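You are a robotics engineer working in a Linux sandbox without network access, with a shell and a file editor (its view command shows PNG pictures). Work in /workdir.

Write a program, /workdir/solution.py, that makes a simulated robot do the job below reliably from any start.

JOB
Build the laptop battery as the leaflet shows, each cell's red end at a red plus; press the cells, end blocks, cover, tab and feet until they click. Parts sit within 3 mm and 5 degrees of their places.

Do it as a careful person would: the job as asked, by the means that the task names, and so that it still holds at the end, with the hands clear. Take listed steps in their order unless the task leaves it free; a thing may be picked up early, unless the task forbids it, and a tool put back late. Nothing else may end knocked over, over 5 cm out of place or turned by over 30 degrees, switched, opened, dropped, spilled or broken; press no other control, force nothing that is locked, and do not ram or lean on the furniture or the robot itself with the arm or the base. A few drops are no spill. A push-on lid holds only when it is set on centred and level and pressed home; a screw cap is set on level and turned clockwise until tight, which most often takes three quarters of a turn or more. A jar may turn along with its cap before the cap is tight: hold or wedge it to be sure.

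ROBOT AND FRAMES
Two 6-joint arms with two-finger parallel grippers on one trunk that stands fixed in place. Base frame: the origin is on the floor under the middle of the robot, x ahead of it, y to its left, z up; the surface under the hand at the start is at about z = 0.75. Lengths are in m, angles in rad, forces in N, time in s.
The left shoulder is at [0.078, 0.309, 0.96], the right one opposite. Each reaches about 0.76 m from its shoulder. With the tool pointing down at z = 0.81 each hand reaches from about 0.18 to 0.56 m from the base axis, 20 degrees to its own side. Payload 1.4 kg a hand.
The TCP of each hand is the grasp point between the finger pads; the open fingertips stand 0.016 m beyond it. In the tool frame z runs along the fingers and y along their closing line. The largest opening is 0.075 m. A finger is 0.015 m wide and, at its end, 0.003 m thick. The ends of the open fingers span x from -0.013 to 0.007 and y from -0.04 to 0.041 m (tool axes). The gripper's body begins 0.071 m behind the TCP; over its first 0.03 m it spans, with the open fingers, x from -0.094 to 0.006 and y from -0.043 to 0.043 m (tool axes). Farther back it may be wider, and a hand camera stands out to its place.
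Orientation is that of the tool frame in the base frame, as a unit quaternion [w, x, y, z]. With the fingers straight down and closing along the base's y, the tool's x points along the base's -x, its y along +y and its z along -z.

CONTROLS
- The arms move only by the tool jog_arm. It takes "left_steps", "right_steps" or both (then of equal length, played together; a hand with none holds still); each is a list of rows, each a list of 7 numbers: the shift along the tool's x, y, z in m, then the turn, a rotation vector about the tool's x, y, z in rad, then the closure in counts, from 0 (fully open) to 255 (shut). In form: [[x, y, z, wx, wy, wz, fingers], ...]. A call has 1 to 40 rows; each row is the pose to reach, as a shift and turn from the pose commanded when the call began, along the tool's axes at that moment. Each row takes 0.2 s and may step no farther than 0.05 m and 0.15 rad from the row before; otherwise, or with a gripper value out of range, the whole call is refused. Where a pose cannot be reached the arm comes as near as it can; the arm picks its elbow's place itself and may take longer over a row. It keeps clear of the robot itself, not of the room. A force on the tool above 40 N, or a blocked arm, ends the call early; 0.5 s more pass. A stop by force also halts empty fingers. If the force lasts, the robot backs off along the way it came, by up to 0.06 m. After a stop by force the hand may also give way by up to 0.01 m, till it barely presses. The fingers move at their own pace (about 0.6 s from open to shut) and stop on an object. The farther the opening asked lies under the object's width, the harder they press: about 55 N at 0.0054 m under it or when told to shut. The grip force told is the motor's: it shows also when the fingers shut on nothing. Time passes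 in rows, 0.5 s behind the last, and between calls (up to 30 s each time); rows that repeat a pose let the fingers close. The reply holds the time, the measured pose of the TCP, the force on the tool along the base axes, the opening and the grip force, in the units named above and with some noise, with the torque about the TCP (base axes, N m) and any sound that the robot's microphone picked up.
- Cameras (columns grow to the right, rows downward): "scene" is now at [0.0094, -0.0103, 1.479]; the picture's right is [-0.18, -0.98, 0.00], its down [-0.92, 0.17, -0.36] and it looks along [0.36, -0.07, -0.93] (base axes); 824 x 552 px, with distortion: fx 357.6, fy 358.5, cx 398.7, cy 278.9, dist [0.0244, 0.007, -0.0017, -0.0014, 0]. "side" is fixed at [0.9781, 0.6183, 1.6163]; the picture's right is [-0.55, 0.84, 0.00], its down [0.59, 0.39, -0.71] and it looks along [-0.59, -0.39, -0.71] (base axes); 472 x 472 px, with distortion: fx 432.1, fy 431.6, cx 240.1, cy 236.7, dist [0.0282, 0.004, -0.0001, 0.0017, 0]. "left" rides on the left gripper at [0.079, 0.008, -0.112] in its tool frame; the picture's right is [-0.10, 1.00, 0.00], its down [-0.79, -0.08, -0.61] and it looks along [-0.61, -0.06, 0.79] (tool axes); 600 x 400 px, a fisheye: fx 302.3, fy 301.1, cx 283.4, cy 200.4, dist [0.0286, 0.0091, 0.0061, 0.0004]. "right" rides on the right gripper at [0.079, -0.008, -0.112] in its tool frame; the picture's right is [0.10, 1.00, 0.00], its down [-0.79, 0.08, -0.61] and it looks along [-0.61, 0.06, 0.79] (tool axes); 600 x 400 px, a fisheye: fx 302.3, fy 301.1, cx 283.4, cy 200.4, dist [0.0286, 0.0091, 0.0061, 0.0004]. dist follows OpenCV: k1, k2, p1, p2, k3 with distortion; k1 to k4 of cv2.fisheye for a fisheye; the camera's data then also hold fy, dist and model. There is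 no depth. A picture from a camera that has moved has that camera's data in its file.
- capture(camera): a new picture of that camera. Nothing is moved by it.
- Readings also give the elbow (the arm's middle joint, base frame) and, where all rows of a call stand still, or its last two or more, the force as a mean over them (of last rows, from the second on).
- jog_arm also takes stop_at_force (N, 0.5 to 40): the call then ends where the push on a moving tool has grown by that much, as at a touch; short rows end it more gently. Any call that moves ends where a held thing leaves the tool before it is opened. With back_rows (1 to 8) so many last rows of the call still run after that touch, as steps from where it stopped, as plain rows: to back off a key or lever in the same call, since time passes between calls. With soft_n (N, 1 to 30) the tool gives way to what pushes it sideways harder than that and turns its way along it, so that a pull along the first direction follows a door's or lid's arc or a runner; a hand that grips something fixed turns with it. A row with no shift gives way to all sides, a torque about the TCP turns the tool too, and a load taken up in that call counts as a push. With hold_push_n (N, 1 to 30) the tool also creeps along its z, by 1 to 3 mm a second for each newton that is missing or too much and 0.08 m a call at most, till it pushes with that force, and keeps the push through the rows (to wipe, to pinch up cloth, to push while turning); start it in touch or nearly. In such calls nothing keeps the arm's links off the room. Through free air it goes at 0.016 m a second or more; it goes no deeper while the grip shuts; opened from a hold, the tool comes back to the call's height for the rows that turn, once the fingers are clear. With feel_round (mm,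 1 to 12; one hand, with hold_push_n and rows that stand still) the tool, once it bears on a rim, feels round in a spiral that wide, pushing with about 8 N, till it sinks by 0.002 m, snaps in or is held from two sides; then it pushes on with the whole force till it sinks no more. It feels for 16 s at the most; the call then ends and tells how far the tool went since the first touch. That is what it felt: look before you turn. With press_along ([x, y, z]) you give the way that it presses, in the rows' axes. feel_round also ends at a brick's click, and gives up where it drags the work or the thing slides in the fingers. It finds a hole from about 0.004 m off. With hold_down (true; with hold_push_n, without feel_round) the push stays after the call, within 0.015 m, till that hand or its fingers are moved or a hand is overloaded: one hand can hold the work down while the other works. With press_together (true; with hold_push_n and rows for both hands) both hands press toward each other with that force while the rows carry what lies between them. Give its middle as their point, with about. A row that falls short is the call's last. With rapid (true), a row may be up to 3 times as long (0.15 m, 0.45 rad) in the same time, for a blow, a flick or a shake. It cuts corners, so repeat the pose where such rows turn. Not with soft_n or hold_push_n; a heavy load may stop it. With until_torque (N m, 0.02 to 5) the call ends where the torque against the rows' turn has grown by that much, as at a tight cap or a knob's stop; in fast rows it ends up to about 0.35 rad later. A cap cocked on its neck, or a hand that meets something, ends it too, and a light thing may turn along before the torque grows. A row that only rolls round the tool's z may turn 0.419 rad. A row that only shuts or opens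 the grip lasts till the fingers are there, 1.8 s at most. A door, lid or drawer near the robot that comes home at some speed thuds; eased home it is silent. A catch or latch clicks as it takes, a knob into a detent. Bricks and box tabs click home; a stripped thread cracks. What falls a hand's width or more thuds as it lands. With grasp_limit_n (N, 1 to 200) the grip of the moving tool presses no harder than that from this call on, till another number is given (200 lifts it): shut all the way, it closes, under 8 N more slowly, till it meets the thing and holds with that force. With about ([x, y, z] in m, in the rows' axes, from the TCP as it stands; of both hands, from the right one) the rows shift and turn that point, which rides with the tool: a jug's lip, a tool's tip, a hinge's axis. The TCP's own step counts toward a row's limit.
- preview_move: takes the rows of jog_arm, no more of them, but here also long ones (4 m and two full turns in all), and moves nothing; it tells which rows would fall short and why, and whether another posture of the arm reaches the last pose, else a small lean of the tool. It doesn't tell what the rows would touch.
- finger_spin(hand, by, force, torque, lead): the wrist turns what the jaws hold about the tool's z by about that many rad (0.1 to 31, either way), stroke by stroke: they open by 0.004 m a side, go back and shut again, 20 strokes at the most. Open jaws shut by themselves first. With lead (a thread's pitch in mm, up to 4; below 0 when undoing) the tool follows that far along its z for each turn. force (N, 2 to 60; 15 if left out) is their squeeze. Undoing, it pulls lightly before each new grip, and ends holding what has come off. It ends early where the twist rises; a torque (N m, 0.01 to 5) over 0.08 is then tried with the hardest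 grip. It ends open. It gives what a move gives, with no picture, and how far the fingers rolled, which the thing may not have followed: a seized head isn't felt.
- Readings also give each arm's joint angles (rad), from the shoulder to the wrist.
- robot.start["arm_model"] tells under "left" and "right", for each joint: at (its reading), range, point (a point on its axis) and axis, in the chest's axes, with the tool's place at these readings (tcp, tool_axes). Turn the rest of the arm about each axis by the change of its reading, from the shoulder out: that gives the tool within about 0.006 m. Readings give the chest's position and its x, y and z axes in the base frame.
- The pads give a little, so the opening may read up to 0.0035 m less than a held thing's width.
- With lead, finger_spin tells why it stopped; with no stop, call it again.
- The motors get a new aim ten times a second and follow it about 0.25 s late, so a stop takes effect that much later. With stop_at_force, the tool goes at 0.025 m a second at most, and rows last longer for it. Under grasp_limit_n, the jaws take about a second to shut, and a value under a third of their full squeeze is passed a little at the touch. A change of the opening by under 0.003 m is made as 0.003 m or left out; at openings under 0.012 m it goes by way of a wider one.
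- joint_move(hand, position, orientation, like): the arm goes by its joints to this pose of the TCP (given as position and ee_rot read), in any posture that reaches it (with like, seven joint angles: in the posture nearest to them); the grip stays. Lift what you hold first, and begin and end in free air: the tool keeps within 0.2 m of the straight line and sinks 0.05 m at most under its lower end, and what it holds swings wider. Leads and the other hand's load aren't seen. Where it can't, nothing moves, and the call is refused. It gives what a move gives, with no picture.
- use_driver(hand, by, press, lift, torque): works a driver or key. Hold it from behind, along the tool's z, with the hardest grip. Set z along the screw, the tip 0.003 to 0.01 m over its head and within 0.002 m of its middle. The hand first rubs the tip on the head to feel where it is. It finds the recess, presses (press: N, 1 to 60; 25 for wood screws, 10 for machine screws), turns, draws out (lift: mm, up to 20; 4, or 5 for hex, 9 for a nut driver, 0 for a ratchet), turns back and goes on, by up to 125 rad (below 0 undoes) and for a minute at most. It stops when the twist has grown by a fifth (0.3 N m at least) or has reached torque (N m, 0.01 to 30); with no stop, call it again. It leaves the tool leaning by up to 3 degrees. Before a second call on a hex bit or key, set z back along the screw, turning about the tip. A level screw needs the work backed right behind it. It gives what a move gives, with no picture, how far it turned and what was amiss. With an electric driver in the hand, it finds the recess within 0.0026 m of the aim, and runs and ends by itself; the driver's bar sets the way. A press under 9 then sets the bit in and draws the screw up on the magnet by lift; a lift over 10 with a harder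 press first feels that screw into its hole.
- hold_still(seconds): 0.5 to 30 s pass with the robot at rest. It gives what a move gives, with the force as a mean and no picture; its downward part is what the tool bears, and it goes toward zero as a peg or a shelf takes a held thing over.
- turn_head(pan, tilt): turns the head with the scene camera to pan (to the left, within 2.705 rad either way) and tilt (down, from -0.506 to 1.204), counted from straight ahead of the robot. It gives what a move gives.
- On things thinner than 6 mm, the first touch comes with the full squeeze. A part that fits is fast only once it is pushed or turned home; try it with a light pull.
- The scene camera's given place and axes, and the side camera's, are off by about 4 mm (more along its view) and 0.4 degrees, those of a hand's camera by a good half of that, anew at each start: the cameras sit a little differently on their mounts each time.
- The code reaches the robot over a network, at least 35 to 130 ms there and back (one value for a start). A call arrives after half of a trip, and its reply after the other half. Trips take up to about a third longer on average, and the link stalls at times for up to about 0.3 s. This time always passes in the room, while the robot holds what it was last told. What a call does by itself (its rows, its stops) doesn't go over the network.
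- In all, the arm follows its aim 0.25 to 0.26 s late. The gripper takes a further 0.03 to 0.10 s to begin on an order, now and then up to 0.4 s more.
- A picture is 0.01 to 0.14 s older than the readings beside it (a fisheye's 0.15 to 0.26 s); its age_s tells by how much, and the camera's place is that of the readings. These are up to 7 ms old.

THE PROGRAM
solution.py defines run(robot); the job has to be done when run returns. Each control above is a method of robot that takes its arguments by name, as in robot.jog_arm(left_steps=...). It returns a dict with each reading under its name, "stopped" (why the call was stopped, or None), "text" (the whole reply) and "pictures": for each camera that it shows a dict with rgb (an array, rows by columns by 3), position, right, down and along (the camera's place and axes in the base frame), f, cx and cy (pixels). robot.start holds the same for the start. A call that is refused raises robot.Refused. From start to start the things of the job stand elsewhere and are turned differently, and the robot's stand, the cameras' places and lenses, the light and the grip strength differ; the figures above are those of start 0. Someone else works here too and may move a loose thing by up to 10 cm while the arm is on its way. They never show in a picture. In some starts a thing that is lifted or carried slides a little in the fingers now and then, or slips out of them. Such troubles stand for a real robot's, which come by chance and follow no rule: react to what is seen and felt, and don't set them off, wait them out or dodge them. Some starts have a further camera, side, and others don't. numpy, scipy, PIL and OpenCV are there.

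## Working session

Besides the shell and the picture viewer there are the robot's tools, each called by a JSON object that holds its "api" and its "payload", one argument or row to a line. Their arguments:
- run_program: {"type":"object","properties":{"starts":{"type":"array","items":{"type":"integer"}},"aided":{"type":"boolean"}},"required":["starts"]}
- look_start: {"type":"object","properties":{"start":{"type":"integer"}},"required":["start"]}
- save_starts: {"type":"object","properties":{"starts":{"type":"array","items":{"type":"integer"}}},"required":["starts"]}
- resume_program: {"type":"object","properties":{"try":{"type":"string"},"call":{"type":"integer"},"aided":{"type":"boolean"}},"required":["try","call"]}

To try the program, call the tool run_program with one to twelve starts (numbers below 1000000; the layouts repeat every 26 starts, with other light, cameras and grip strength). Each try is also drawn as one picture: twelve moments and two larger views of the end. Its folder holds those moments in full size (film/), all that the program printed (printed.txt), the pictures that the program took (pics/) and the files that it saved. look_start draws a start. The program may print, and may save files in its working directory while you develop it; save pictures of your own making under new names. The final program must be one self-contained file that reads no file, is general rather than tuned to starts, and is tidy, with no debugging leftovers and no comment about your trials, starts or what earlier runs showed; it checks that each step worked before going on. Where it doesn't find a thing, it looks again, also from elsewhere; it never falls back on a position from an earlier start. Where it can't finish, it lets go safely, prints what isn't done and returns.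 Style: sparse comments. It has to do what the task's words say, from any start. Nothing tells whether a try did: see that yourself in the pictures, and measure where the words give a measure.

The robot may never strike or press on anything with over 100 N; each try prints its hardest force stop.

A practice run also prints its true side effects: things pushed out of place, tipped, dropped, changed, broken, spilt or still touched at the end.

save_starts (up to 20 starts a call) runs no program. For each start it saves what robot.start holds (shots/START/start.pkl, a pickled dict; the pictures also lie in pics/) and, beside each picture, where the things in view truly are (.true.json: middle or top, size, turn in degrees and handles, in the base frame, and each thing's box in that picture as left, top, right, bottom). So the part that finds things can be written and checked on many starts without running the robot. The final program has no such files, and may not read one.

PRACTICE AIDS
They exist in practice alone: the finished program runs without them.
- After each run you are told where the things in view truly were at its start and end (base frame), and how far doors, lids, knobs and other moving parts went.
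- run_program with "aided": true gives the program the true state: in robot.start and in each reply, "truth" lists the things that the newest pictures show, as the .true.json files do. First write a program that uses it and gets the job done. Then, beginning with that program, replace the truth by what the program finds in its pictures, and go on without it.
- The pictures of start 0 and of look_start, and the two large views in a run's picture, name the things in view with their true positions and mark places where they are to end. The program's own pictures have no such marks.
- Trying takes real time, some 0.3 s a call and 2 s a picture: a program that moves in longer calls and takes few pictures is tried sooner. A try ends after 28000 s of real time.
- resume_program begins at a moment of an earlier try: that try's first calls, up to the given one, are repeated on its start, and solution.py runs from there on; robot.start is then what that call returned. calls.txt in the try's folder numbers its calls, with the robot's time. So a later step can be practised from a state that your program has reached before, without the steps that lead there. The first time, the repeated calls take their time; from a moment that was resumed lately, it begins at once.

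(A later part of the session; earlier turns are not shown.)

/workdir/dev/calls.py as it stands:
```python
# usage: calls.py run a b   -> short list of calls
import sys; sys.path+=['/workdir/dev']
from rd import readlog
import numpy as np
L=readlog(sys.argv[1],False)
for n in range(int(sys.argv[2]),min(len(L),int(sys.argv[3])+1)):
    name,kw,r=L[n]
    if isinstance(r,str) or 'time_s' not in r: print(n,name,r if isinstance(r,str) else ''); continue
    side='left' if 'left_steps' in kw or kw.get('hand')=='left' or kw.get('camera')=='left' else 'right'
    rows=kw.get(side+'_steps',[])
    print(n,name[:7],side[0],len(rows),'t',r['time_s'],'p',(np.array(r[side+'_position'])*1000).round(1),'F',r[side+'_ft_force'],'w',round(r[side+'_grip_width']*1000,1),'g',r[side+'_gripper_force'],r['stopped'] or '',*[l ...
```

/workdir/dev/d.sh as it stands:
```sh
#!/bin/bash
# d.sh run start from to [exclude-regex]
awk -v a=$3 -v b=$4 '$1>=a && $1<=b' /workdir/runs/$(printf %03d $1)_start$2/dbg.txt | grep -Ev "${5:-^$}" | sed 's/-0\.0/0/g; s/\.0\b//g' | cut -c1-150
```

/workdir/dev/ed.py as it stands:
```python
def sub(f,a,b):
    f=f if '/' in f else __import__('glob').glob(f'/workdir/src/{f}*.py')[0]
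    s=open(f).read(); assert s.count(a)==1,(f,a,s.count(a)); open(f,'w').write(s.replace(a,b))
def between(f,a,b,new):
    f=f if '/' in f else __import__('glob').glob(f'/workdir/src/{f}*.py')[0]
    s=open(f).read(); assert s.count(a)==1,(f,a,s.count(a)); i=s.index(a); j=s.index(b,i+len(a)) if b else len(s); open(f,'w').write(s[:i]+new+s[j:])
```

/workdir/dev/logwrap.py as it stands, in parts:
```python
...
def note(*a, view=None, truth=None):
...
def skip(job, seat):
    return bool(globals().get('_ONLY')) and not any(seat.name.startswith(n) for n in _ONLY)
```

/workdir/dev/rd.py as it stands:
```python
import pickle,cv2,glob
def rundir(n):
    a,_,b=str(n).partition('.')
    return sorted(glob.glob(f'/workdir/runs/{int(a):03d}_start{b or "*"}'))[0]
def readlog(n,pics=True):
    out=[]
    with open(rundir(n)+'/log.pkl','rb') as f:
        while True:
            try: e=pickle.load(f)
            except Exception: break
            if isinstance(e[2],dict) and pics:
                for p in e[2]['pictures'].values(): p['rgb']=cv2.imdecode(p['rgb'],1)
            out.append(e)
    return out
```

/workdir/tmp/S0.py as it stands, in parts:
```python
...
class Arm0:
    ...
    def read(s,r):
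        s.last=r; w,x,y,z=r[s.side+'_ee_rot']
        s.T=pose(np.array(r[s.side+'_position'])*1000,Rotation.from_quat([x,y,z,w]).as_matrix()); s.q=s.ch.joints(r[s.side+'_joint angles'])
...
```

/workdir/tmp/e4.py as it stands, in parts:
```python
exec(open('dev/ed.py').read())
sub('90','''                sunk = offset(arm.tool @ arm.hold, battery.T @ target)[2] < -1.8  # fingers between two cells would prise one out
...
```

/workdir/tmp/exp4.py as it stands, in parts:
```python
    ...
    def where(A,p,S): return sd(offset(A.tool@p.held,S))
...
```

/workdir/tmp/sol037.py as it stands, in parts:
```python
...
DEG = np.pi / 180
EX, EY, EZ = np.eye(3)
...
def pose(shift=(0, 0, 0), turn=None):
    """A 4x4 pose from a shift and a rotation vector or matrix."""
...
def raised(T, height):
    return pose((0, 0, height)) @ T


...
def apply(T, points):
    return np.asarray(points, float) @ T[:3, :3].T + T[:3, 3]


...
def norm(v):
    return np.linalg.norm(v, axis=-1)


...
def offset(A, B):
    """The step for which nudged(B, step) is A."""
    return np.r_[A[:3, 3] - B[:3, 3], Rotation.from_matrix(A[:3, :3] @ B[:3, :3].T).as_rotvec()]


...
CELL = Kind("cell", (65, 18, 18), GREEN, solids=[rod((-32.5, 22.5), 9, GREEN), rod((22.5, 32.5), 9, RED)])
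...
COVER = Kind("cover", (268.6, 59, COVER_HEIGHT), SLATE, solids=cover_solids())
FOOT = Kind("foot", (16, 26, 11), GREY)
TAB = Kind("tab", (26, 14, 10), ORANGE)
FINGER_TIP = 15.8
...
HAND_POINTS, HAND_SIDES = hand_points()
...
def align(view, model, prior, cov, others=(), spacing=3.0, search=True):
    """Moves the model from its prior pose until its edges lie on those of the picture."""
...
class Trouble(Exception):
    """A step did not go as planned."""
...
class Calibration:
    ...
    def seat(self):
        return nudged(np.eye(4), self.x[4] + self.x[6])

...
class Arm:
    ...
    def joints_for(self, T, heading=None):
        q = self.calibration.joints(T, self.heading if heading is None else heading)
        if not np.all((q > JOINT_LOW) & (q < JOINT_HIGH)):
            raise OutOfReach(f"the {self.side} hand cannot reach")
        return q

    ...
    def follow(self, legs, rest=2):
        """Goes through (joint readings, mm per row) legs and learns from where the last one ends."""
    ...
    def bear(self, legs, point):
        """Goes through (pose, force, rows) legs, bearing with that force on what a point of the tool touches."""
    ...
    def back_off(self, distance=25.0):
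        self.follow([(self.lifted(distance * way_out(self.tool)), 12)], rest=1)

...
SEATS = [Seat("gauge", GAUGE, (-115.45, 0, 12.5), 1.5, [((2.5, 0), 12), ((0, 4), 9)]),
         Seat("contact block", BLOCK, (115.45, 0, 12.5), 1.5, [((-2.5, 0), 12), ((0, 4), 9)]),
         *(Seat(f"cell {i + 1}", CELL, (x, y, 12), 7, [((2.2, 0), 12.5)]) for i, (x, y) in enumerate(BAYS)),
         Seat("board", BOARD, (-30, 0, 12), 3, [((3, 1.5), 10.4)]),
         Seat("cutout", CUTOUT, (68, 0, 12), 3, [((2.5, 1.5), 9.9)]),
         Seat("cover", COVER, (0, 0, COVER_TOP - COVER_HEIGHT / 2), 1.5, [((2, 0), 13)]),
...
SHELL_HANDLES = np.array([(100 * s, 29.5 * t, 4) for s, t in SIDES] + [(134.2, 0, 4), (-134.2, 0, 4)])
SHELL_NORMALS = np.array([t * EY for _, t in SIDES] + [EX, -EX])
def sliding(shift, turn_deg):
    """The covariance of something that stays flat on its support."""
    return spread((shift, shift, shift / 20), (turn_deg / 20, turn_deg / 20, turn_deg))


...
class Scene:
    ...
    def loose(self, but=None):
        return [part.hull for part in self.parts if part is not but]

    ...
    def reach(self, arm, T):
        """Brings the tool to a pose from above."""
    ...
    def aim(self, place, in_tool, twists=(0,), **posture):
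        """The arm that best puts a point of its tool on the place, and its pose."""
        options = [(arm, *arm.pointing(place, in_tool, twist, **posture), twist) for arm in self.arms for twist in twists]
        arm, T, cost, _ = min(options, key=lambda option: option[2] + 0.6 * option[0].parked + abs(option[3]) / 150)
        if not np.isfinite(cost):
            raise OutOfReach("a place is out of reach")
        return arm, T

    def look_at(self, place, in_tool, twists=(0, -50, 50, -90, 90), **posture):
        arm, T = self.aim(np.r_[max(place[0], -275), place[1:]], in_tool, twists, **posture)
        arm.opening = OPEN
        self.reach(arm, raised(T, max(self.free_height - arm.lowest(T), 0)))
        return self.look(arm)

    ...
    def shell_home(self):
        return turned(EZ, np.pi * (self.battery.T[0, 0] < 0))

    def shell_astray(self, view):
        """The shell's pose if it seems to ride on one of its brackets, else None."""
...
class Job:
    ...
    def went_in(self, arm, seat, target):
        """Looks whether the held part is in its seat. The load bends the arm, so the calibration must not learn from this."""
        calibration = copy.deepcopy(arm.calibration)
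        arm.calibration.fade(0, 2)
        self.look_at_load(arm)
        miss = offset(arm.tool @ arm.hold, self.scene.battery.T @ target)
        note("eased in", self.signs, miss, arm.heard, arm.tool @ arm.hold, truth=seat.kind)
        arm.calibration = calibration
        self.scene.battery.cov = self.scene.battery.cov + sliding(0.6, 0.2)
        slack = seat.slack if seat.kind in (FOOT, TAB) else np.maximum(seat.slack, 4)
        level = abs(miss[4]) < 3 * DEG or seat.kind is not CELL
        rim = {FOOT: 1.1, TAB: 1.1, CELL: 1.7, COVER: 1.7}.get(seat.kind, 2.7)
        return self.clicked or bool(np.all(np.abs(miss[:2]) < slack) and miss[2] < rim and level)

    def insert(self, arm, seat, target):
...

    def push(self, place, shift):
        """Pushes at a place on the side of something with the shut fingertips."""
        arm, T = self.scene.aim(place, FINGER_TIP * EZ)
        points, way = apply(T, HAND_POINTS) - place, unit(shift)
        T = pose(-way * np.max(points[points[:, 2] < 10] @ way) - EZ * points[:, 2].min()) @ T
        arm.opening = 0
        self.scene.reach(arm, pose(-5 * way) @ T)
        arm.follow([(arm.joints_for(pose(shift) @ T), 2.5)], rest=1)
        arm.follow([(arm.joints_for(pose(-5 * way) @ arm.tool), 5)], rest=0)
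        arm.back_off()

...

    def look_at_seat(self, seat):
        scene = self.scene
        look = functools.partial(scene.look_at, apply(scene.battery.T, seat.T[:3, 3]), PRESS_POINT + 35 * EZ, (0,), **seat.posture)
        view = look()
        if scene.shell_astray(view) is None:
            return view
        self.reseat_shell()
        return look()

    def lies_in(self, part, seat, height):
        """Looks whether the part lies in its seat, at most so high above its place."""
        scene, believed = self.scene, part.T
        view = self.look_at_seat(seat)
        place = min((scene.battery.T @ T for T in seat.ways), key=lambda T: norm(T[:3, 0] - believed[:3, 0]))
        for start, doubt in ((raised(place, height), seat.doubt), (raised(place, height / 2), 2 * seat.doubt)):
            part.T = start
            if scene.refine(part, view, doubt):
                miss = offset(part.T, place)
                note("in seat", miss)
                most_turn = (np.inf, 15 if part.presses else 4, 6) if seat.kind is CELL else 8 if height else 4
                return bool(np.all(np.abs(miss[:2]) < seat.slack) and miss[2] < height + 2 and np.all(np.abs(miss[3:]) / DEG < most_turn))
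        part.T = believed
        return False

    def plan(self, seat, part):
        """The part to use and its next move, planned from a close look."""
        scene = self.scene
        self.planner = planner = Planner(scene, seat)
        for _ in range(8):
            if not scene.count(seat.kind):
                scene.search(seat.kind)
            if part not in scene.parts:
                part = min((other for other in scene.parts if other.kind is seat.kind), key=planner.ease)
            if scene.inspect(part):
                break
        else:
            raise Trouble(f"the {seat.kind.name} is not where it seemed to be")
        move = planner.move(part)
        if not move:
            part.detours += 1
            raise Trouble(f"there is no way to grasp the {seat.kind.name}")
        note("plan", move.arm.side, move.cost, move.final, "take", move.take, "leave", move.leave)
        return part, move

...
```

View /workdir/tmp/o1.png

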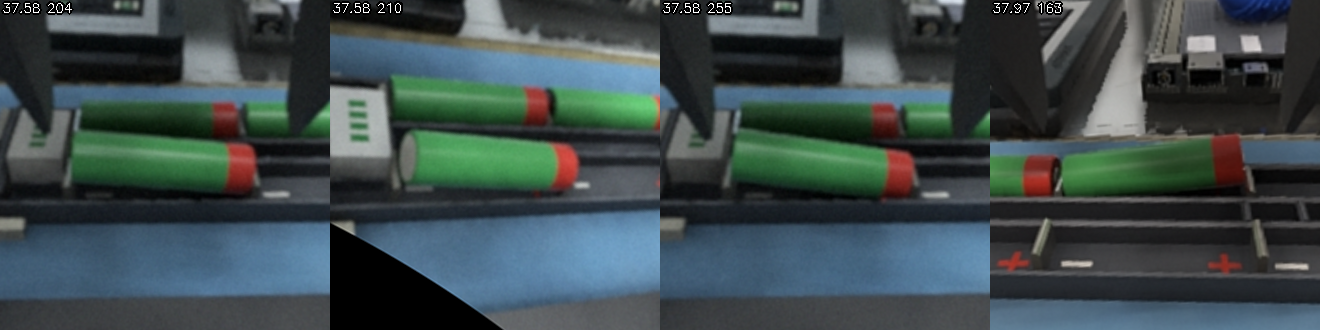

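```bash
cd /workdir && cat > tmp/e1.py <<'EOF'
exec(open('dev/ed.py').read())
between('90','    def lies_in(self','    def plan(self','''    def lies_in(self, part, seat, height):
        """Looks whether the part lies in its seat, at most so high above its place."""
        scene, view = self.scene, self.look_at_seat(seat)
        place = min((scene.battery.T @ T for T in seat.ways), key=lambda T: norm(T[:3, 0] - part.T[:3, 0]))
        near, far = (align(view, part.model, raised(place, height / n), n * seat.doubt, scene.fixed + scene.loose(part), 2.0) for n in (1, 2))
        fit = far if far.score > near.score + 0.05 else near
        miss = offset(fit.T, place)
        note("in seat", f"{near.score:.2f} {far.score:.2f}", miss, truth=seat.kind)
        if fit.score < (0.25 if seat.clicks else 0.34):
            return False
        part.T, most_turn = fit.T, (np.inf, 15, 6) if seat.kind is CELL else 8 if height else 4
        return bool(np.all(np.abs(miss[:2]) < seat.slack) and miss[2] < height + 2 and np.all(np.abs(miss[3:]) / DEG < most_turn))

''')
between('90','    def push(self','    def look_at_seat(self','''    def push(self, place, way, distance, force):
        """Pushes at a place on the side of something with the shut fingertips."""
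        arm, T = self.scene.aim(place, FINGER_TIP * EZ)
        points = apply(T, HAND_POINTS) - place
        T = pose(-way * np.max(points[points[:, 2] < 10] @ way) - EZ * points[:, 2].min()) @ T
        arm.opening, end = 0, pose(distance * way) @ T
        self.scene.reach(arm, pose(-5 * way) @ T)
        arm.bear([(end, np.zeros(3), 3 + int(distance / 2.5)), (end, force * way, 6), (end, force * way, 2)], FINGER_TIP * EZ)
        arm.follow([(arm.joints_for(pose(-5 * way) @ arm.tool), 5)], rest=0)
        arm.back_off()

    def reseat_shell(self):
        """Looks at both ends of the shell in turn, and pushes it back in if it has been lifted onto a bracket.

        The small shifts come first: they line the shell up with the brackets.
        """
        scene, fine, pushes = self.scene, 0, np.zeros(len(SHELL_HANDLES))
        for end in (125, -125) * 6:
            astray = scene.shell_astray(scene.look_at(np.array([end, 0, 10]), (10, 0, 60)))
            fine = fine + 1 if astray is None else 0
            if fine == 2:
                return
            if astray is not None:
                normals = SHELL_NORMALS @ scene.shell_home[:3, :3].T
                shifts = np.sum((apply(astray, SHELL_HANDLES) - apply(scene.shell_home, SHELL_HANDLES)) * normals, 1)
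                i = np.where(shifts >= min(2.2, shifts.max()), pushes + shifts / 100, np.inf).argmin()
                pushes[i] += 1
                note("push shell", i, shifts)
                self.push(apply(astray, SHELL_HANDLES[i]), -normals[i], shifts[i], min(1.5 * pushes[i], 7))
                scene.battery.T, scene.battery.cov = scene.shell_home, sliding(1, 0.4)
        raise Trouble("the shell is out of its brackets")

''')
sub('90','''        slack = seat.slack if seat.kind in (FOOT, TAB) else np.maximum(seat.slack, 4)
        level = abs(miss[4]) < 3 * DEG or seat.kind is not CELL
        rim = {FOOT: 1.1, TAB: 1.1, CELL: 1.7, COVER: 1.7}.get(seat.kind, 2.7)
        return self.clicked or bool(np.all(np.abs(miss[:2]) < slack) and miss[2] < rim and level)
''','''        slack = {FOOT: 2, TAB: 2, CELL: (6, 4.5)}.get(seat.kind, 4)
        rim = {FOOT: 1.1, TAB: 1.1, CELL: 2.0, COVER: 1.7}.get(seat.kind, 2.7)
        return self.clicked or bool(np.all(np.abs(miss[:2]) < slack) and miss[2] < rim)
''')
EOF
cat dev/ed.py; python3 tmp/e1.py && python3 dev/build.py "_REPLAY=('37.58',204)" && cat dev/build.py dev/logwrap.py
```

```text
def sub(f,a,b):
    f=f if '/' in f else __import__('glob').glob(f'/workdir/src/{f}*.py')[0]
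    s=open(f).read(); assert s.count(a)==1,(f,a,s.count(a)); open(f,'w').write(s.replace(a,b))
def between(f,a,b,new):
    f=f if '/' in f else __import__('glob').glob(f'/workdir/src/{f}*.py')[0]
    s=open(f).read(); assert s.count(a)==1,(f,a,s.count(a)); i=s.index(a); j=s.index(b,i+len(a)) if b else len(s); open(f,'w').write(s[:i]+new+s[j:])
2096 lines
import sys,glob,re
src=''.join(open(f).read().rstrip('\n')+'\n\n\n' for f in sorted(glob.glob('/workdir/src/*.py'))).rstrip('\n')+'\n'
if 'final' in sys.argv:
    src=''.join(l for l in src.splitlines(True) if not(l.strip().startswith('note(') or l.rstrip().endswith('# dbg')))
else:
    src+=open('/workdir/dev/logwrap.py').read()+'\n'+'\n'.join(sys.argv[1:])+'\n'
compile(src,'s','exec'); open('/workdir/solution.py','w').write(src); print(len(src.splitlines()),'lines')


# ======== development only ========
import pickle as _pk, time as _tm
class _Log:
    def __init__(s, robot):
        s._r = robot; s.start = robot.start; s.Refused = robot.Refused; s.n = 0; s.old = []; s.truth = s.M = s.yaw = None; s.t = 0
        if globals().get('_REPLAY'):
            import sys; sys.path += ['/workdir/dev']
            from rd import readlog
            s.old = readlog(_REPLAY[0])[:_REPLAY[1] + 1]; s.start = s.old[0][2]
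        s.f = open('log.pkl', 'wb'); s._put('start', {}, s.start)
    def _put(s, name, kw, r):
        if isinstance(r, dict):
            s.t = r.get('time_s', s.t)
            if r.get('pictures'): s.truth = r.get('truth')
            r = dict(r); r['pictures'] = {c: dict(p, rgb=cv2.imencode('.png', p['rgb'])[1]) for c, p in (r.get('pictures') or {}).items()}
        _pk.dump((name, kw, r), s.f); s.f.flush()
    def __getattr__(s, name):
        def call(**kw):
            s.n += 1
            if s.n < len(s.old):
                assert s.old[s.n][0] == name, ('replay differs', s.n, name)
                r = s.old[s.n][2]; s._put(name, kw, r)
                if s.n == len(s.old) - 1: print('==== live from here')
                if isinstance(r, str): raise s.Refused(r)
                return r
            try: r = getattr(s._r, name)(**kw)
            except s.Refused as e:
                s._put(name, kw, 'REFUSED ' + str(e)); raise
            s._put(name, kw, r); return r
        return call
_run = run
def run(robot):
    global _LOG
    _LOG = _Log(robot); t = _tm.time(); c = _tm.process_time()
    try: _run(_LOG)
    finally: print('calls', _LOG.n, 'sim s', round(_LOG.t), 'MB', __import__('resource').getrusage(0).ru_maxrss // 1024, 'real s', round(_tm.time() - t), 'cpu s', round(_tm.process_time() - c))
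import warnings as _w; _w.filterwarnings('ignore', 'Gimbal')
np.set_printoptions(suppress=True, precision=1, linewidth=200)
_NAMES = {'green round cell': 'cell', 'blue contact block': 'block', 'white charge gauge': 'gauge', 'red protection board': 'board', 'yellow thermal cutout': 'cutout', 'black battery cover': 'cover', 'orange release tab': 'tab', 'grey battery foot': 'foot'}
_dbg = None
def _fmt(a):
    if isinstance(a, np.ndarray) and a.shape == (4, 4): a = np.r_[a[:3, 3], Rotation.from_matrix(a[:3, :3]).as_euler('xyz')]
    if isinstance(a, np.ndarray): return '[' + ' '.join(f'{v:.1f}' for v in (a / [1, 1, 1, DEG, DEG, DEG] if a.shape == (6,) else a.ravel())) + ']'
    return f'{a:.2f}' if isinstance(a, (float, np.floating)) else str(a)
def note(*a, view=None, truth=None):
    global _dbg, _vf
    if _dbg is None: _dbg = open('dbg.txt', 'w', buffering=1); _vf = open('vposes.pkl', 'wb')
    extra = ''
    if view is not None: _pk.dump((_LOG.n, view.T, np.packbits(view.hidden)), _vf); _vf.flush()
    if truth is not None and _LOG.truth:
        mat = [t for t in _LOG.truth if 'mat board' in t['name'] and 'centre' in t]
        if mat: _LOG.M = pose(np.r_[np.array(mat[0]['centre'][:2]) * 1000, 760], EZ * mat[0]['yaw'] * DEG) @ pose((0, 40, 0)); _LOG.yaw = mat[0]['yaw']
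        c = [(apply(inv(_LOG.M), np.array(t['centre']) * 1000), t) for t in _LOG.truth if _NAMES.get(t['name']) == truth.name and 'centre' in t and _LOG.M is not None]
        if c:
            p, t = min(c, key=lambda e: norm(e[0] - a[-1][:3, 3])); extra = f"TRUE {_fmt(p)} y{(t.get('yaw', 0) - _LOG.yaw + 180) % 360 - 180:.0f} t{t.get('tilt')}"
    print(_LOG.n, *map(_fmt, a), extra, file=_dbg)
def skip(job, seat):
    return bool(globals().get('_ONLY')) and not any(seat.name.startswith(n) for n in _ONLY)
```

```bash
cd /workdir && python3 - <<'EOF'
exec(open('dev/ed.py').read())
sub('dev/logwrap.py','''def skip(job, seat):
''','''def skip(job, seat):
    if globals().get('_UNTIL') and SEATS.index(seat) > [s.name for s in SEATS].index(_UNTIL): return True
''')
EOF
python3 dev/build.py "_REPLAY=('37.58',204)" "_UNTIL='cell 4'"
```

```text
2098 lines
```

{"api": "resume_program", "payload": {
  "try": "037_start58",
  "call": 204,
  "aided": true
}}

```text
start 58: the program crashed; ended at 379 s after 0 calls; force stops 0; side effects: none; picture: runs/038_start58/film.png
truly, at the start (base frame, m): red protection board middle [0.65, -0.256, 0.769], turned -64.0 degrees; yellow thermal cutout middle [0.512, -0.189, 0.769], turned -125.0 degrees; green round cell middle [0.449, 0.261, 0.769], turned -85.0 degrees; green round cell middle [0.429, 0.151, 0.77], turned 24.0 degrees; green round cell middle [0.507, 0.266, 0.769], turned 95.0 degrees; green round cell middle [0.515, 0.171, 0.769], turned -85.0 degrees; green round cell middle [0.607, 0.339, 0.766], turned 159.0 degrees; green round cell middle [0.573, 0.176, 0.769], turned -85.0 degrees; blue contact block middle [0.469, -0.241, 0.767], turned -5.0 degrees; white charge gauge middle [0.492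, -0.348, 0.763], turned -170.0 degrees; black battery cover middle [0.473, -0.016, 0.768], turned -85.0 degrees; orange release tab middle [0.452, -0.365, 0.755], turned 81.0 degrees; grey battery foot middle [0.588, -0.24, 0.765], turned -97.0 degrees; grey battery foot middle [0.458, -0.293, 0.765], turned -83.0 degrees; battery leaflet middle [0.52, 0.576, 0.883], turned -65.0 degrees; top key middle [0.659, 0.36, 0.774], slid to -0.0 (shut 0.0, open 0.002)
truly, at the end (base frame, m): red protection board middle [0.65, -0.256, 0.769], turned -64.0 degrees; yellow thermal cutout middle [0.513, -0.188, 0.769], turned -125.0 degrees; green round cell middle [0.595, -0.073, 0.772], turned -86.0 degrees; green round cell middle [0.548, 0.061, 0.779], turned -84.0 degrees; green round cell middle [0.507, 0.267, 0.769], turned 95.0 degrees; green round cell middle [0.589, -0.004, 0.772], turned -86.0 degrees; green round cell middle [0.607, 0.339, 0.766], turned 159.0 degrees; green round cell middle [0.583, 0.064, 0.772], turned -86.0 degrees; blue contact block middle [0.582, -0.121, 0.773], turned -85.0 degrees; white charge gauge middle [0.562, 0.109, 0.773], turned 94.0 degrees; black battery cover middle [0.473, -0.015, 0.768], turned -85.0 degrees; orange release tab middle [0.452, -0.365, 0.755], turned 81.0 degrees; grey battery foot middle [0.588, -0.239, 0.765], turned -97.0 degrees; grey battery foot middle [0.458, -0.292, 0.765], turned -83.0 degrees; grey battery shell middle [0.572, -0.006, 0.768], turned -85.0 degrees; battery mat board middle [0.531, -0.01, 0.758], turned -85.0 degrees
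truly, parts that move: top key slides from 0 (shut) to 2 (open) mm: -0 at the start, -0 to -0 on the way, -0 at the end; brk key slides from 0 (shut) to 2 (open) mm: -0 at the start, -0 to -0 on the way, -0 at the end; power button slides from 0 (shut) to 1 (open) mm: -0 at the start, -0 to -0 on the way, -0 at the end; f five key slides from 0 (shut) to 2 (open) mm: -0 at the start, -0 to -0 on the way, -0 at the end; fan wheel turns from 0 (shut) to 360 (open) degrees: -0 at the start, -0 to -0 on the way, -0 at the end; f two key slides from 0 (shut) to 2 (open) mm: -0 at the start, -0 to -0 on the way, -0 at the end; f three key slides from 0 (shut) to 2 (open) mm: -0 at the start, -0 to -0 on the way, -0 at the end; f one key slides from 0 (shut) to 2 (open) mm: -0 at the start, -0 to -0 on the way, -0 at the end
calls 69 sim s 135 MB 324 real s 18 cpu s 18
Traceback (most recent call last):
  File "solution.py", line 2071, in run
    try: _run(_LOG)
         ~~~~^^^^^^
  File "solution.py", line 2032, in run
    empty = job.build()
  File "solution.py", line 2024, in build
    if not self.persist(functools.partial(self.fill, seat), range(10)):
           ~~~~~~~~~~~~^^^^^^^^^^^^^^^^^^^^^^^^^^^^^^^^^^^^^^^^^^^^^^^
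  File "solution.py", line 2010, in persist
    step(argument)
    ~~~~^^^^^^^^^^
  File "solution.py", line 1975, in fill
    if not self.settle(part, seat):
           ~~~~~~~~~~~^^^^^^^^^^^^
  File "solution.py", line 1953, in settle
    if not self.clicked and (part.top[2] > 0 or part.kind is CELL) and self.lies_in(part, seat, seat.proud):
                                                                       ~~~~~~~~~~~~^^^^^^^^^^^^^^^^^^^^^^^^
  File "solution.py", line 1910, in lies_in
    note("in seat", f"{near.score:.2f} {far.score:.2f}", miss, truth=seat.kind)
    ~~~~^^^^^^^^^^^^^^^^^^^^^^^^^^^^^^^^^^^^^^^^^^^^^^^^^^^^^^^^^^^^^^^^^^^^^^^
  File "solution.py", line 2091, in note
    p, t = min(c, key=lambda e: norm(e[0] - a[-1][:3, 3])); extra = f"TRUE {_fmt(p)} y{(t.get('yaw', 0) - _LOG.yaw + 180) % 360 - 180:.0f} t{t.get('tilt')}"
           ~~~^^^^^^^^^^^^^^^^^^^^^^^^^^^^^^^^^^^^^^^^^^^^
  File "solution.py", line 2091, in <lambda>
    p, t = min(c, key=lambda e: norm(e[0] - a[-1][:3, 3])); extra = f"TRUE {_fmt(p)} y{(t.get('yaw', 0) - _LOG.yaw + 180) % 360 - 180:.0f} t{t.get('tilt')}"
                                            ~~~~~^^^^^^^
IndexError: too many indices for array: array is 1-dimensional, but 2 were indexed
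```

```bash
cd /workdir && python3 - <<'EOF'
exec(open('dev/ed.py').read())
sub('90','miss, truth=seat.kind)\n        if fit.score','miss, fit.T, truth=seat.kind)\n        if fit.score')
EOF
cat > dev/dry.py <<'EOF'
# dry.py: runs the dev build's replay offline, to see that it reaches the live moment
import os,sys
os.makedirs('/workdir/tmp/dry',exist_ok=True); os.chdir('/workdir/tmp/dry')
ns={}; exec(compile(open('/workdir/solution.py').read(),'solution.py','exec'),ns)
class Done(BaseException): pass
class R:
    start={}
    class Refused(Exception): pass
    def __getattr__(s,n): raise Done
try: ns['run'](R())
except Done: print('ok')
os.system('tail -%s dbg.txt'%(sys.argv[1] if len(sys.argv)>1 else 3))
EOF
python3 dev/build.py "_REPLAY=('37.58',204)" "_UNTIL='cell 4'" && time python3 dev/dry.py
```

```text
2098 lines
204 look l 0.70/490 0.68/716 [0.6 -0.7 -1.2 -0.1 0.0 -0.0] 
204 shell 0.71/645 0.67/1033 [-0.7 0.7 -0.1 -0.0 -0.0 -0.0] 
204 in seat 0.47 0.47 [-0.0 1.8 6.9 0.1 6.4 0.4] [-69.7 -14.7 18.8 0.1 6.4 0.4] TRUE [-69.2 -16.9 19.0] y1 t9
==== live from here
calls 205 sim s 379 MB 322 real s 38 cpu s 70
ok
real	0m39.940s
user	1m11.690s
sys	0m0.173s
```

{"api": "resume_program", "payload": {
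  "try": "037_start58",
  "call": 204,
  "aided": true
}}

```text
start 58: the program ran to its end; ended at 422 s after 6 calls; force stops 0; side effects: none; picture: runs/039_start58/film.png
truly, at the start (base frame, m): red protection board middle [0.65, -0.256, 0.769], turned -64.0 degrees; yellow thermal cutout middle [0.512, -0.189, 0.769], turned -125.0 degrees; green round cell middle [0.449, 0.261, 0.769], turned -85.0 degrees; green round cell middle [0.429, 0.151, 0.77], turned 24.0 degrees; green round cell middle [0.507, 0.266, 0.769], turned 95.0 degrees; green round cell middle [0.515, 0.171, 0.769], turned -85.0 degrees; green round cell middle [0.607, 0.339, 0.766], turned 159.0 degrees; green round cell middle [0.573, 0.176, 0.769], turned -85.0 degrees; blue contact block middle [0.469, -0.241, 0.767], turned -5.0 degrees; white charge gauge middle [0.492, -0.348, 0.763], turned -170.0 degrees; black battery cover middle [0.473, -0.016, 0.768], turned -85.0 degrees; orange release tab middle [0.452, -0.365, 0.755], turned 81.0 degrees; grey battery foot middle [0.588, -0.24, 0.765], turned -97.0 degrees; grey battery foot middle [0.458, -0.293, 0.765], turned -83.0 degrees; battery leaflet middle [0.52, 0.576, 0.883], turned -65.0 degrees; top key middle [0.659, 0.36, 0.774], slid to -0.0 (shut 0.0, open 0.002)
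truly, at the end (base frame, m): red protection board middle [0.65, -0.256, 0.769], turned -64.0 degrees; yellow thermal cutout middle [0.513, -0.188, 0.769], turned -125.0 degrees; green round cell middle [0.595, -0.073, 0.772], turned -86.0 degrees; green round cell middle [0.549, 0.061, 0.772], turned -84.0 degrees; green round cell middle [0.507, 0.267, 0.769], turned 95.0 degrees; green round cell middle [0.589, -0.004, 0.772], turned -86.0 degrees; green round cell middle [0.607, 0.339, 0.766], turned 159.0 degrees; green round cell middle [0.583, 0.064, 0.772], turned -86.0 degrees; blue contact block middle [0.582, -0.121, 0.773], turned -85.0 degrees; white charge gauge middle [0.562, 0.109, 0.773], turned 94.0 degrees; black battery cover middle [0.473, -0.015, 0.768], turned -85.0 degrees; orange release tab middle [0.452, -0.365, 0.755], turned 81.0 degrees; grey battery foot middle [0.588, -0.239, 0.765], turned -97.0 degrees; grey battery foot middle [0.458, -0.292, 0.765], turned -83.0 degrees; battery leaflet middle [0.52, 0.576, 0.883], turned -65.0 degrees
truly, parts that move: top key slides from 0 (shut) to 2 (open) mm: -0 at the start, -0 to -0 on the way, -0 at the end
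==== live from here
The battery is built.
calls 210 sim s 422 MB 325 real s 63 cpu s 36
```

```bash
cd /workdir && dev/d.sh 39 58 204 300 'look|hold|shell'; python3 dev/build.py "_REPLAY=('37.97',163)" "_UNTIL='cell 2'" && python3 dev/dry.py
```

```text
204 in seat 0.47 0.47 [0 1.8 6.9 0.1 6.4 0.4] [-69.7 -14.7 18.8 0.1 6.4 0.4] TRUE [-69.2 -16.9 19] y1 t9
206 touch [-0.8 -0.7 -2.1 -0.3 -0.1 0.1] [-79.6 -23.7 44.5 -180 20 -90] 
207 press 14 [0 -2.2 -8.1 -0.6 0.1 0.1] ['heard: snap'] 
2098 lines
163 look r 0.75/288 0.82/1160 [-1.2 -0.3 -1.0 -0.0 0.1 0.1] 
163 shell 0.84/355 0.82/1593 [-0.6 0.2 -0.1 -0.2 -0.0 0.1] 
163 in seat 0.46 0.48 [-0.7 0.1 4.4 -0.0 -7.5 0.1] [-1.0 17.8 16.4 -0.1 -7.5 0.2] TRUE [-1.1 18.2 17.0] y0 t10
Trouble: something is in the way of the right hand
==== live from here
calls 164 sim s 306 MB 230 real s 39 cpu s 73
ok
```

{"api": "resume_program", "payload": {
  "try": "037_start97",
  "call": 163,
  "aided": true
}}

```text
start 97: the program ran to its end; ended at 351 s after 7 calls; force stops 0; side effects: none; picture: runs/040_start97/film.png
truly, at the start (base frame, m): red protection board middle [0.429, -0.423, 0.768], turned -89.0 degrees; yellow thermal cutout middle [0.511, -0.279, 0.769], turned -169.0 degrees; green round cell middle [0.53, 0.163, 0.771], turned 61.0 degrees; green round cell middle [0.52, 0.082, 0.769], turned 84.0 degrees; green round cell middle [0.588, 0.171, 0.769], turned 84.0 degrees; green round cell middle [0.578, 0.076, 0.769], turned -96.0 degrees; green round cell middle [0.638, 0.181, 0.771], turned -133.0 degrees; green round cell middle [0.636, 0.07, 0.769], turned -96.0 degrees; blue contact block middle [0.587, -0.445, 0.757], turned -110.0 degrees; white charge gauge middle [0.484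, -0.442, 0.757], turned -119.0 degrees; black battery cover middle [0.502, -0.1, 0.768], turned -96.0 degrees; orange release tab middle [0.42, -0.188, 0.755], turned -128.0 degrees; grey battery foot middle [0.531, -0.386, 0.765], turned 109.0 degrees; grey battery foot middle [0.661, -0.207, 0.763], turned 126.0 degrees; battery leaflet middle [0.657, 0.47, 0.883], turned -76.0 degrees; battery mat board middle [0.56, -0.105, 0.758], turned -96.0 degrees
truly, at the end (base frame, m): red protection board middle [0.429, -0.424, 0.768], turned -89.0 degrees; yellow thermal cutout middle [0.512, -0.28, 0.769], turned -169.0 degrees; green round cell middle [0.531, 0.162, 0.771], turned 63.0 degrees; green round cell middle [0.521, 0.081, 0.769], turned 84.0 degrees; green round cell middle [0.589, 0.171, 0.769], turned 84.0 degrees; green round cell middle [0.625, -0.043, 0.772], turned -96.0 degrees; green round cell middle [0.638, 0.181, 0.771], turned -133.0 degrees; green round cell middle [0.618, -0.112, 0.772], turned -95.0 degrees; blue contact block middle [0.589, -0.225, 0.773], turned -95.0 degrees; white charge gauge middle [0.613, 0.005, 0.773], turned -96.0 degrees; black battery cover middle [0.503, -0.1, 0.768], turned -96.0 degrees; orange release tab middle [0.42, -0.188, 0.755], turned -128.0 degrees; grey battery foot middle [0.531, -0.386, 0.765], turned 109.0 degrees; grey battery foot middle [0.662, -0.208, 0.763], turned 129.0 degrees
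truly, parts that move: f five key slides from 0 (shut) to 2 (open) mm: -0 at the start, -0 to -0 on the way, -0 at the end; f four key slides from 0 (shut) to 2 (open) mm: -0 at the start, -0 to -0 on the way, -0 at the end; fan wheel turns from 0 (shut) to 360 (open) degrees: -0 at the start, -0 to -0 on the way, -0 at the end; f two key slides from 0 (shut) to 2 (open) mm: -0 at the start, -0 to -0 on the way, -0 at the end; f one key slides from 0 (shut) to 2 (open) mm: -0 at the start, -0 to -0 on the way, -0 at the end; f seven key slides from 0 (shut) to 2 (open) mm: -0 at the start, -0 to -0 on the way, -0 at the end
Trouble: something is in the way of the right hand
==== live from here
The battery is built.
calls 170 sim s 351 MB 234 real s 72 cpu s 40
```

```bash
cd /workdir && dev/d.sh 40 97 163 300 'look|hold|shell'
```

```text
163 in seat 0.46 0.48 [-0.7 0.1 4.4 0 -7.5 0.1] [-1 17.8 16.4 -0.1 -7.5 0.2] TRUE [-1.1 18.2 17] y0 t10
165 touch [0.5 1 -0.4 0.1 -0.1 0.3] [9.5 6.6 40.6 -180 30 -90] 
166 press 14 [-2.2 0.7 0.5 0.2 0.3 0.1] [] 
167 press 20 [-1.6 -1.3 -7.9 -0.8 0.1 0.1] ['heard: snap'] 
```

```bash
cd /workdir && python3 - <<'EOF'
exec(open('dev/ed.py').read())
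sub('dev/logwrap.py','''            s.old = readlog(_REPLAY[0])[:_REPLAY[1] + 1]; s.start = s.old[0][2]
''','''            s.old = readlog(_REPLAY[0])[:_REPLAY[1] + 1]; s.start = s.old[0][2]
            s.undo = _use_old() if len(_REPLAY) > 2 else []
''')
sub('dev/logwrap.py','''                if s.n == len(s.old) - 1: print('==== live from here')
''','''                if s.n == len(s.old) - 1:
                    print('==== live from here')
                    for f, code, defaults in s.undo: f.__code__, f.__defaults__ = code, defaults
''')
sub('dev/logwrap.py','''_run = run
''','''def _use_old():
    import types
    from rd import rundir
    ns, undo, G = {}, [], globals(); exec(compile(open(rundir(_REPLAY[0]) + '/solution.py').read().split('# ======== dev')[0], 'old', 'exec'), ns)
    def swap(old, new):
        old, new = (getattr(f, 'fget', f) for f in (old, new))
        if isinstance(old, types.FunctionType) and old.__code__.co_filename == 'old' and old.__code__.co_freevars == new.__code__.co_freevars:
            undo.append((new, new.__code__, new.__defaults__)); new.__code__, new.__defaults__ = old.__code__, old.__defaults__
    for k, v in ns.items():
        if k == 'run': continue
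        if k not in G: G[k] = types.FunctionType(v.__code__, G, k, v.__defaults__) if isinstance(v, types.FunctionType) else v
        elif isinstance(v, type) and v is not G[k]:
            for n, f in vars(v).items():
                if n in vars(G[k]): swap(f, vars(G[k])[n])
                elif isinstance(f, types.FunctionType): setattr(G[k], n, types.FunctionType(f.__code__, G, n, f.__defaults__))
        else: swap(v, G[k])
    return undo
_run = run
''')
EOF
python3 dev/build.py "_REPLAY=('37.97',218,1)" "_UNTIL='cell 2'" && python3 dev/dry.py
```

```text
2118 lines
218 RELOCATE 0.47/1354 0.63/1372 0.72/279 0.36/309 [-9.2 -2.1 -0.4 0.3 0.5 -0.1] 
218 look r 0.73/266 0.49/1111 [2.9 1.0 -0.9 0.2 -0.2 -0.4] 
218 shell 0.78/347 0.77/1469 [12.4 3.4 0.1 0.1 -0.8 -0.5] 
Trouble: something is in the way of the right hand
Trouble: the cell 2 is not seated
==== live from here
calls 219 sim s 399 MB 243 real s 51 cpu s 93
ok
```

{"api": "resume_program", "payload": {
  "try": "037_start97",
  "call": 218,
  "aided": true
}}

```text
start 97: the program ran to its end; ended at 1020 s after 298 calls; force stops 0; side effects: none; picture: runs/041_start97/film.png
truly, at the start (base frame, m): red protection board middle [0.429, -0.423, 0.768], turned -89.0 degrees; yellow thermal cutout middle [0.511, -0.279, 0.769], turned -169.0 degrees; green round cell middle [0.53, 0.163, 0.771], turned 61.0 degrees; green round cell middle [0.52, 0.082, 0.769], turned 84.0 degrees; green round cell middle [0.588, 0.171, 0.769], turned 84.0 degrees; green round cell middle [0.578, 0.076, 0.769], turned -96.0 degrees; green round cell middle [0.638, 0.181, 0.771], turned -133.0 degrees; green round cell middle [0.636, 0.07, 0.769], turned -96.0 degrees; blue contact block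 middle [0.587, -0.445, 0.757], turned -110.0 degrees; white charge gauge middle [0.484, -0.442, 0.757], turned -119.0 degrees; black battery cover middle [0.502, -0.1, 0.768], turned -96.0 degrees; orange release tab middle [0.42, -0.188, 0.755], turned -128.0 degrees; grey battery foot middle [0.531, -0.386, 0.765], turned 109.0 degrees; grey battery foot middle [0.661, -0.207, 0.763], turned 126.0 degrees; battery leaflet middle [0.657, 0.47, 0.883], turned -76.0 degrees; battery mat board middle [0.56, -0.105, 0.758], turned -96.0 degrees
truly, at the end (base frame, m): red protection board middle [0.429, -0.425, 0.768], turned -89.0 degrees; yellow thermal cutout middle [0.512, -0.279, 0.769], turned -169.0 degrees; green round cell middle [0.531, 0.162, 0.771], turned 63.0 degrees; green round cell middle [0.521, 0.082, 0.769], turned 84.0 degrees; green round cell middle [0.589, 0.172, 0.769], turned 84.0 degrees; green round cell middle [0.625, -0.043, 0.772], turned -96.0 degrees; green round cell middle [0.638, 0.182, 0.771], turned -133.0 degrees; green round cell middle [0.618, -0.111, 0.772], turned -96.0 degrees; blue contact block middle [0.589, -0.225, 0.773], turned -95.0 degrees; white charge gauge middle [0.612, 0.005, 0.773], turned -96.0 degrees; black battery cover middle [0.503, -0.099, 0.768], turned -96.0 degrees; orange release tab middle [0.42, -0.188, 0.755], turned -128.0 degrees; grey battery foot middle [0.531, -0.386, 0.765], turned 109.0 degrees; grey battery foot middle [0.663, -0.207, 0.762], turned 131.0 degrees
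truly, parts that move: f one key slides from 0 (shut) to 2 (open) mm: -0 at the start, -0 to -0 on the way, -0 at the end; f two key slides from 0 (shut) to 2 (open) mm: -0 at the start, -0 to -0 on the way, -0 at the end; esc key slides from 0 (shut) to 2 (open) mm: -0 at the start, -0 to -0 on the way, -0 at the end
Trouble: something is in the way of the right hand
Trouble: the cell 2 is not seated
==== live from here
Trouble: the shell is out of its brackets
Trouble: the shell is out of its brackets
Trouble: the shell is out of its brackets
The battery is built.
calls 516 sim s 1020 MB 248 real s 620 cpu s 79
```

```bash
cd /workdir && dev/d.sh 41 97 218 400 'look|hold|RELOC' | head -50
```

```text
218 shell 0.78/347 0.77/1469 [12.4 3.4 0.1 0.1 -0.8 -0.5] 
220 shell 0.49/263 0.73/1223 [13.9 1.7 0.7 -0.1 -0.7 -0.5] 
220 push shell 2 [0.9 -0.9 2.5 -141.2 792.8 -794.4] 
228 shell 0.74/418 0.83/645 [13.1 3.5 0 0.1 -0.6 -0.2] 
228 push shell 0 [3.1 -3.1 3.9 -220.6 748.2 -749.1] 
236 shell 0.54/222 0.73/1215 [10 1.8 1.1 1 -1.2 -0.8] 
236 push shell 4 [0.3 -0.3 3.1 -178.6 563.9 -568.7] 
243 shell 0.74/399 0.81/653 [13 3.4 0.1 0.1 -0.7 -0.4] 
243 push shell 0 [2.7 -2.7 4 -229.3 739.7 -741.1] 
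251 shell 0.55/213 0.73/1200 [10 1.8 0.9 0.8 -1.2 -0.8] 
251 push shell 2 [0.3 -0.3 3.1 -178.4 565.2 -569.9] 
259 shell 0.76/411 0.80/680 [13.1 3.2 0.1 0.1 -0.6 -0.4] 
259 push shell 4 [2.6 -2.6 3.8 -219.2 745.1 -746.3] 
267 shell 0.49/241 0.74/1220 [14.2 2 0.6 -0.1 -0.7 -0.4] 
267 push shell 2 [1.3 -1.3 2.6 -151.6 809.5 -811] 
275 shell 0.75/403 0.80/699 [13.3 3.1 0.2 0 -0.6 -0.1] 
275 push shell 0 [2.8 -2.8 3.3 -188.1 758.4 -759.4] 
283 shell 0.51/220 0.75/1337 [12.5 -7.8 2.7 -1.4 -1.1 -4.3] 
283 push shell 1 [-15.2 15 -0.4 9.7 687.2 -732.6] 
290 shell 0.79/329 0.75/765 [11 -3.6 0.6 -0.8 -0.6 -3.2] 
290 push shell 1 [-9.1 9 1.9 -116.5 616.4 -640.7] 
297 shell 0.45/245 0.75/1322 [13.5 -4.6 1.1 -1.3 -0.5 -3.1] 
297 push shell 1 [-10 9.9 0.8 -52.3 759.7 -782.9] 
305 shell 0.77/347 0.77/709 [11.2 -3.4 0.5 -0.8 -0.5 -3] 
305 push shell 4 [-8.7 8.6 1.9 -115.8 629.2 -651.6] 
310 TROUBLE the shell is out of its brackets 
313 shell 0.79/356 0.76/1620 [11.8 -4.9 1.7 -1 -1 -3.6] 
315 shell 0.48/241 0.75/1316 [13.3 -4.7 2 -1.1 -0.7 -3.1] 
315 push shell 1 [-10 9.9 0.8 -51.3 749.7 -773.6] 
322 shell 0.77/361 0.80/705 [11.3 -3.8 0.9 -0.3 -0.9 -3.3] 
322 push shell 4 [-9.6 9.5 1.9 -114.6 629.9 -657.3] 
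329 shell 0.48/201 0.75/1314 [13.3 -4.3 1.1 -0.7 -0.6 -3] 
329 push shell 1 [-9.5 9.4 0.9 -57.4 749.4 -771.2] 
336 shell 0.76/300 0.73/681 [13.9 8.6 -0.5 0.2 -0.6 1.8] 
336 push shell 2 [11.8 -11.8 5.4 -308.6 787.7 -796.4] 
344 shell 0.55/191 0.72/1168 [15.9 5.9 1.6 -0.3 -1 1.5] 
344 push shell 0 [8.5 -8.5 3.4 -196.8 902.3 -909.5] 
352 shell 0.76/425 0.79/658 [14.7 3.8 0.7 0 -0.9 -0.1] 
352 push shell 0 [3.6 -3.6 4 -227.7 839.4 -841.2] 
360 shell 0.55/225 0.73/1205 [15.6 2.7 1 -0.2 -0.8 -0.1] 
360 push shell 2 [2.6 -2.6 2.8 -160.4 891.2 -892.7] 
368 shell 0.76/417 0.78/724 [15 3 1.3 -0.1 -1 -0.2] 
368 push shell 4 [2.6 -2.6 3.4 -193.9 856.4 -858.7] 
375 shell 0.52/194 0.73/1206 [14.3 2.9 0.6 -0.1 -0.7 0] 
375 push shell 2 [2.9 -2.9 2.9 -167.6 818.2 -819.4] 
383 shell 0.75/422 0.82/676 [13.9 3.4 0.8 -0.1 -0.8 0.1] 
383 push shell 0 [3.6 -3.6 3.1 -178.8 792.7 -794.3] 
391 shell 0.53/220 0.73/1225 [14.6 2 0.9 -0.2 -0.7 0] 
391 push shell 4 [2 -2.1 2 -116.8 835.7 -836.9] 
398 shell 0.77/435 0.82/617 [13.9 3.1 0.7 -0.1 -0.8 0] 
```

```bash
cd /workdir && dev/d.sh 41 97 398 520 'look|hold|RELOC' | cut -c1-60 | tail -22; cat > tmp/sh.py <<'EOF'
import sys; sys.path+=['dev']
from rd import readlog
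L=readlog(sys.argv[1])
for n in range(int(sys.argv[2]),int(sys.argv[3])):
    r=L[n][2]
    if isinstance(r,dict) and r.get('pictures'):
        for t in r.get('truth') or []:
            if 'shell' in t['name']: print(n,t.get('centre'),t.get('yaw'),t.get('tilt'),end=' | ')
EOF
python3 tmp/sh.py 41.97 190 300; python3 dev/calls.py 41.97 229 240
```

```text
447 push shell 4 [1 -1 2.7 -155.7 796.7 -799] 
454 shell 0.48/269 0.72/1234 [14.1 1.3 0.6 -0.2 -0.7 -0.4] 
454 push shell 4 [0.7 -0.7 2 -114.9 804.5 -805.9] 
461 shell 0.76/417 0.83/618 [13.6 2.8 0.4 0 -0.6 -0.2] 
461 push shell 0 [2.5 -2.5 3 -174.3 776.4 -777.5] 
469 shell 0.54/245 0.73/1209 [14.3 1.4 0.8 -0.1 -0.8 -0.4] 
469 push shell 4 [0.7 -0.7 2 -116.4 813.6 -815.3] 
476 shell 0.76/423 0.82/644 [13.6 2.7 0.6 0 -0.8 -0.2] 
476 push shell 2 [2.3 -2.3 3.1 -180.3 776.8 -778.3] 
484 shell 0.48/260 0.73/1203 [14.3 1 0.7 -0.2 -0.7 -0.2] 
484 push shell 4 [0.6 -0.6 1.4 -82.4 815 -816.2] 
491 shell 0.76/430 0.81/676 [13.9 1.9 1.1 -0.2 -0.9 -0.3] 
491 push shell 2 [1.5 -1.5 2.4 -137.8 793.5 -795.6] 
496 TROUBLE the shell is out of its brackets 
499 shell 0.48/261 0.73/1214 [14.3 0.3 0.5 -0.2 -0.7 0.1] 
499 push shell 4 [0.5 -0.5 0.1 -6.1 813.7 -814.8] 
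506 shell 0.77/420 0.77/738 [-0.7 0.2 -0.7 -0.3 -0.1 -0.2] 
508 shell 0.72/229 0.76/1109 [0.9 -0.4 -0.1 -0.1 -0.1 0] 
510 shell 0.81/363 0.76/1577 [0.3 -0.1 -0.1 -0.3 0 0] 
510 in seat 0.43 0.43 [-0.4 1 4.8 0 -0.7 0.1] [-0.1 18.1 16.
512 touch [2.2 0.5 -1.2 0 -0.2 0.1] [0.3 6 39.7 -180 30 -90]
513 press 14 [1.5 0.3 -5.3 -0.3 -0.1 -0.1] ['heard: snap'] 
194 [0.6, -0.111, 0.768] -96.0 0 | 197 [0.6, -0.11, 0.768] -96.0 0 | 202 [0.6, -0.111, 0.768] -96.0 0 | 205 [0.6, -0.109, 0.768] -96.0 0 | 210 [0.598, -0.115, 0.771] -96.0 1 | 213 [0.601, -0.125, 0.771] -96.0 1 | 218 [0.599, -0.125, 0.771] -97.0 1 | 220 [0.599, -0.125, 0.771] -97.0 1 | 228 [0.599, -0.125, 0.771] -97.0 1 | 236 [0.599, -0.125, 0.771] -97.0 1 | 243 [0.599, -0.125, 0.771] -97.0 1 | 251 [0.599, -0.125, 0.771] -97.0 1 | 259 [0.599, -0.125, 0.771] -97.0 1 | 267 [0.6, -0.125, 0.771] -97.0 1 | 275 [0.599, -0.125, 0.771] -96.0 1 | 283 [0.591, -0.122, 0.771] -100.0 2 | 290 [0.592, -0.122, 0.771] -100.0 2 | 297 [0.592, -0.122, 0.771] -100.0 2 | 229 jog_arm r 15 t 450.5 p [ 631.4 -230.9  828.9] F [-13.3, -2.1, -0.7] w 0.0 g 11.8 
230 jog_arm r 8 t 452.6 p [ 633.8 -230.7  793.3] F [-0.2, 0.5, 2.2] w 0.0 g 11.5 
231 jog_arm r 12 t 455.6 p [ 626.2 -226.   783. ] F [6.1, -0.6, 0.8] w 0.0 g 11.3 
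232 jog_arm r 4 t 457.0 p [ 631.7 -229.2  783.9] F [-13.5, -1.5, 1.3] w 0.0 g 11.8 
233 jog_arm r 5 t 458.6 p [ 632.3 -229.1  812.4] F [0.7, 1.2, -2.9] w 0.0 g 11.2 
234 jog_arm r 1 t 459.8 p [ 633.  -229.1  835.6] F [-2.0, 0.3, -2.8] w 74.4 g 0.1 
235 jog_arm r 7 t 461.8 p [ 576.2 -237.3  838.1] F [11.2, 1.8, -1.2] w 74.4 g 0.1 
236 capture 
237 jog_arm r 5 t 464.5 p [ 582.1 -269.5  828.6] F [-5.8, 0.8, 1.0] w 11.5 g 0.0 
238 jog_arm r 8 t 466.7 p [ 582.4 -265.6  793.8] F [-0.2, -0.1, 2.5] w 0.0 g 21.9 
239 jog_arm r 14 t 470.1 p [ 585.7 -253.9  798.1] F [-3.4, -4.2, 2.3] w 0.0 g 22.2 
240 jog_arm r 2 t 471.1 p [ 586.5 -259.6  800.2] F [7.9, 1.5, -1.5] w 0.0 g 22.3 
```

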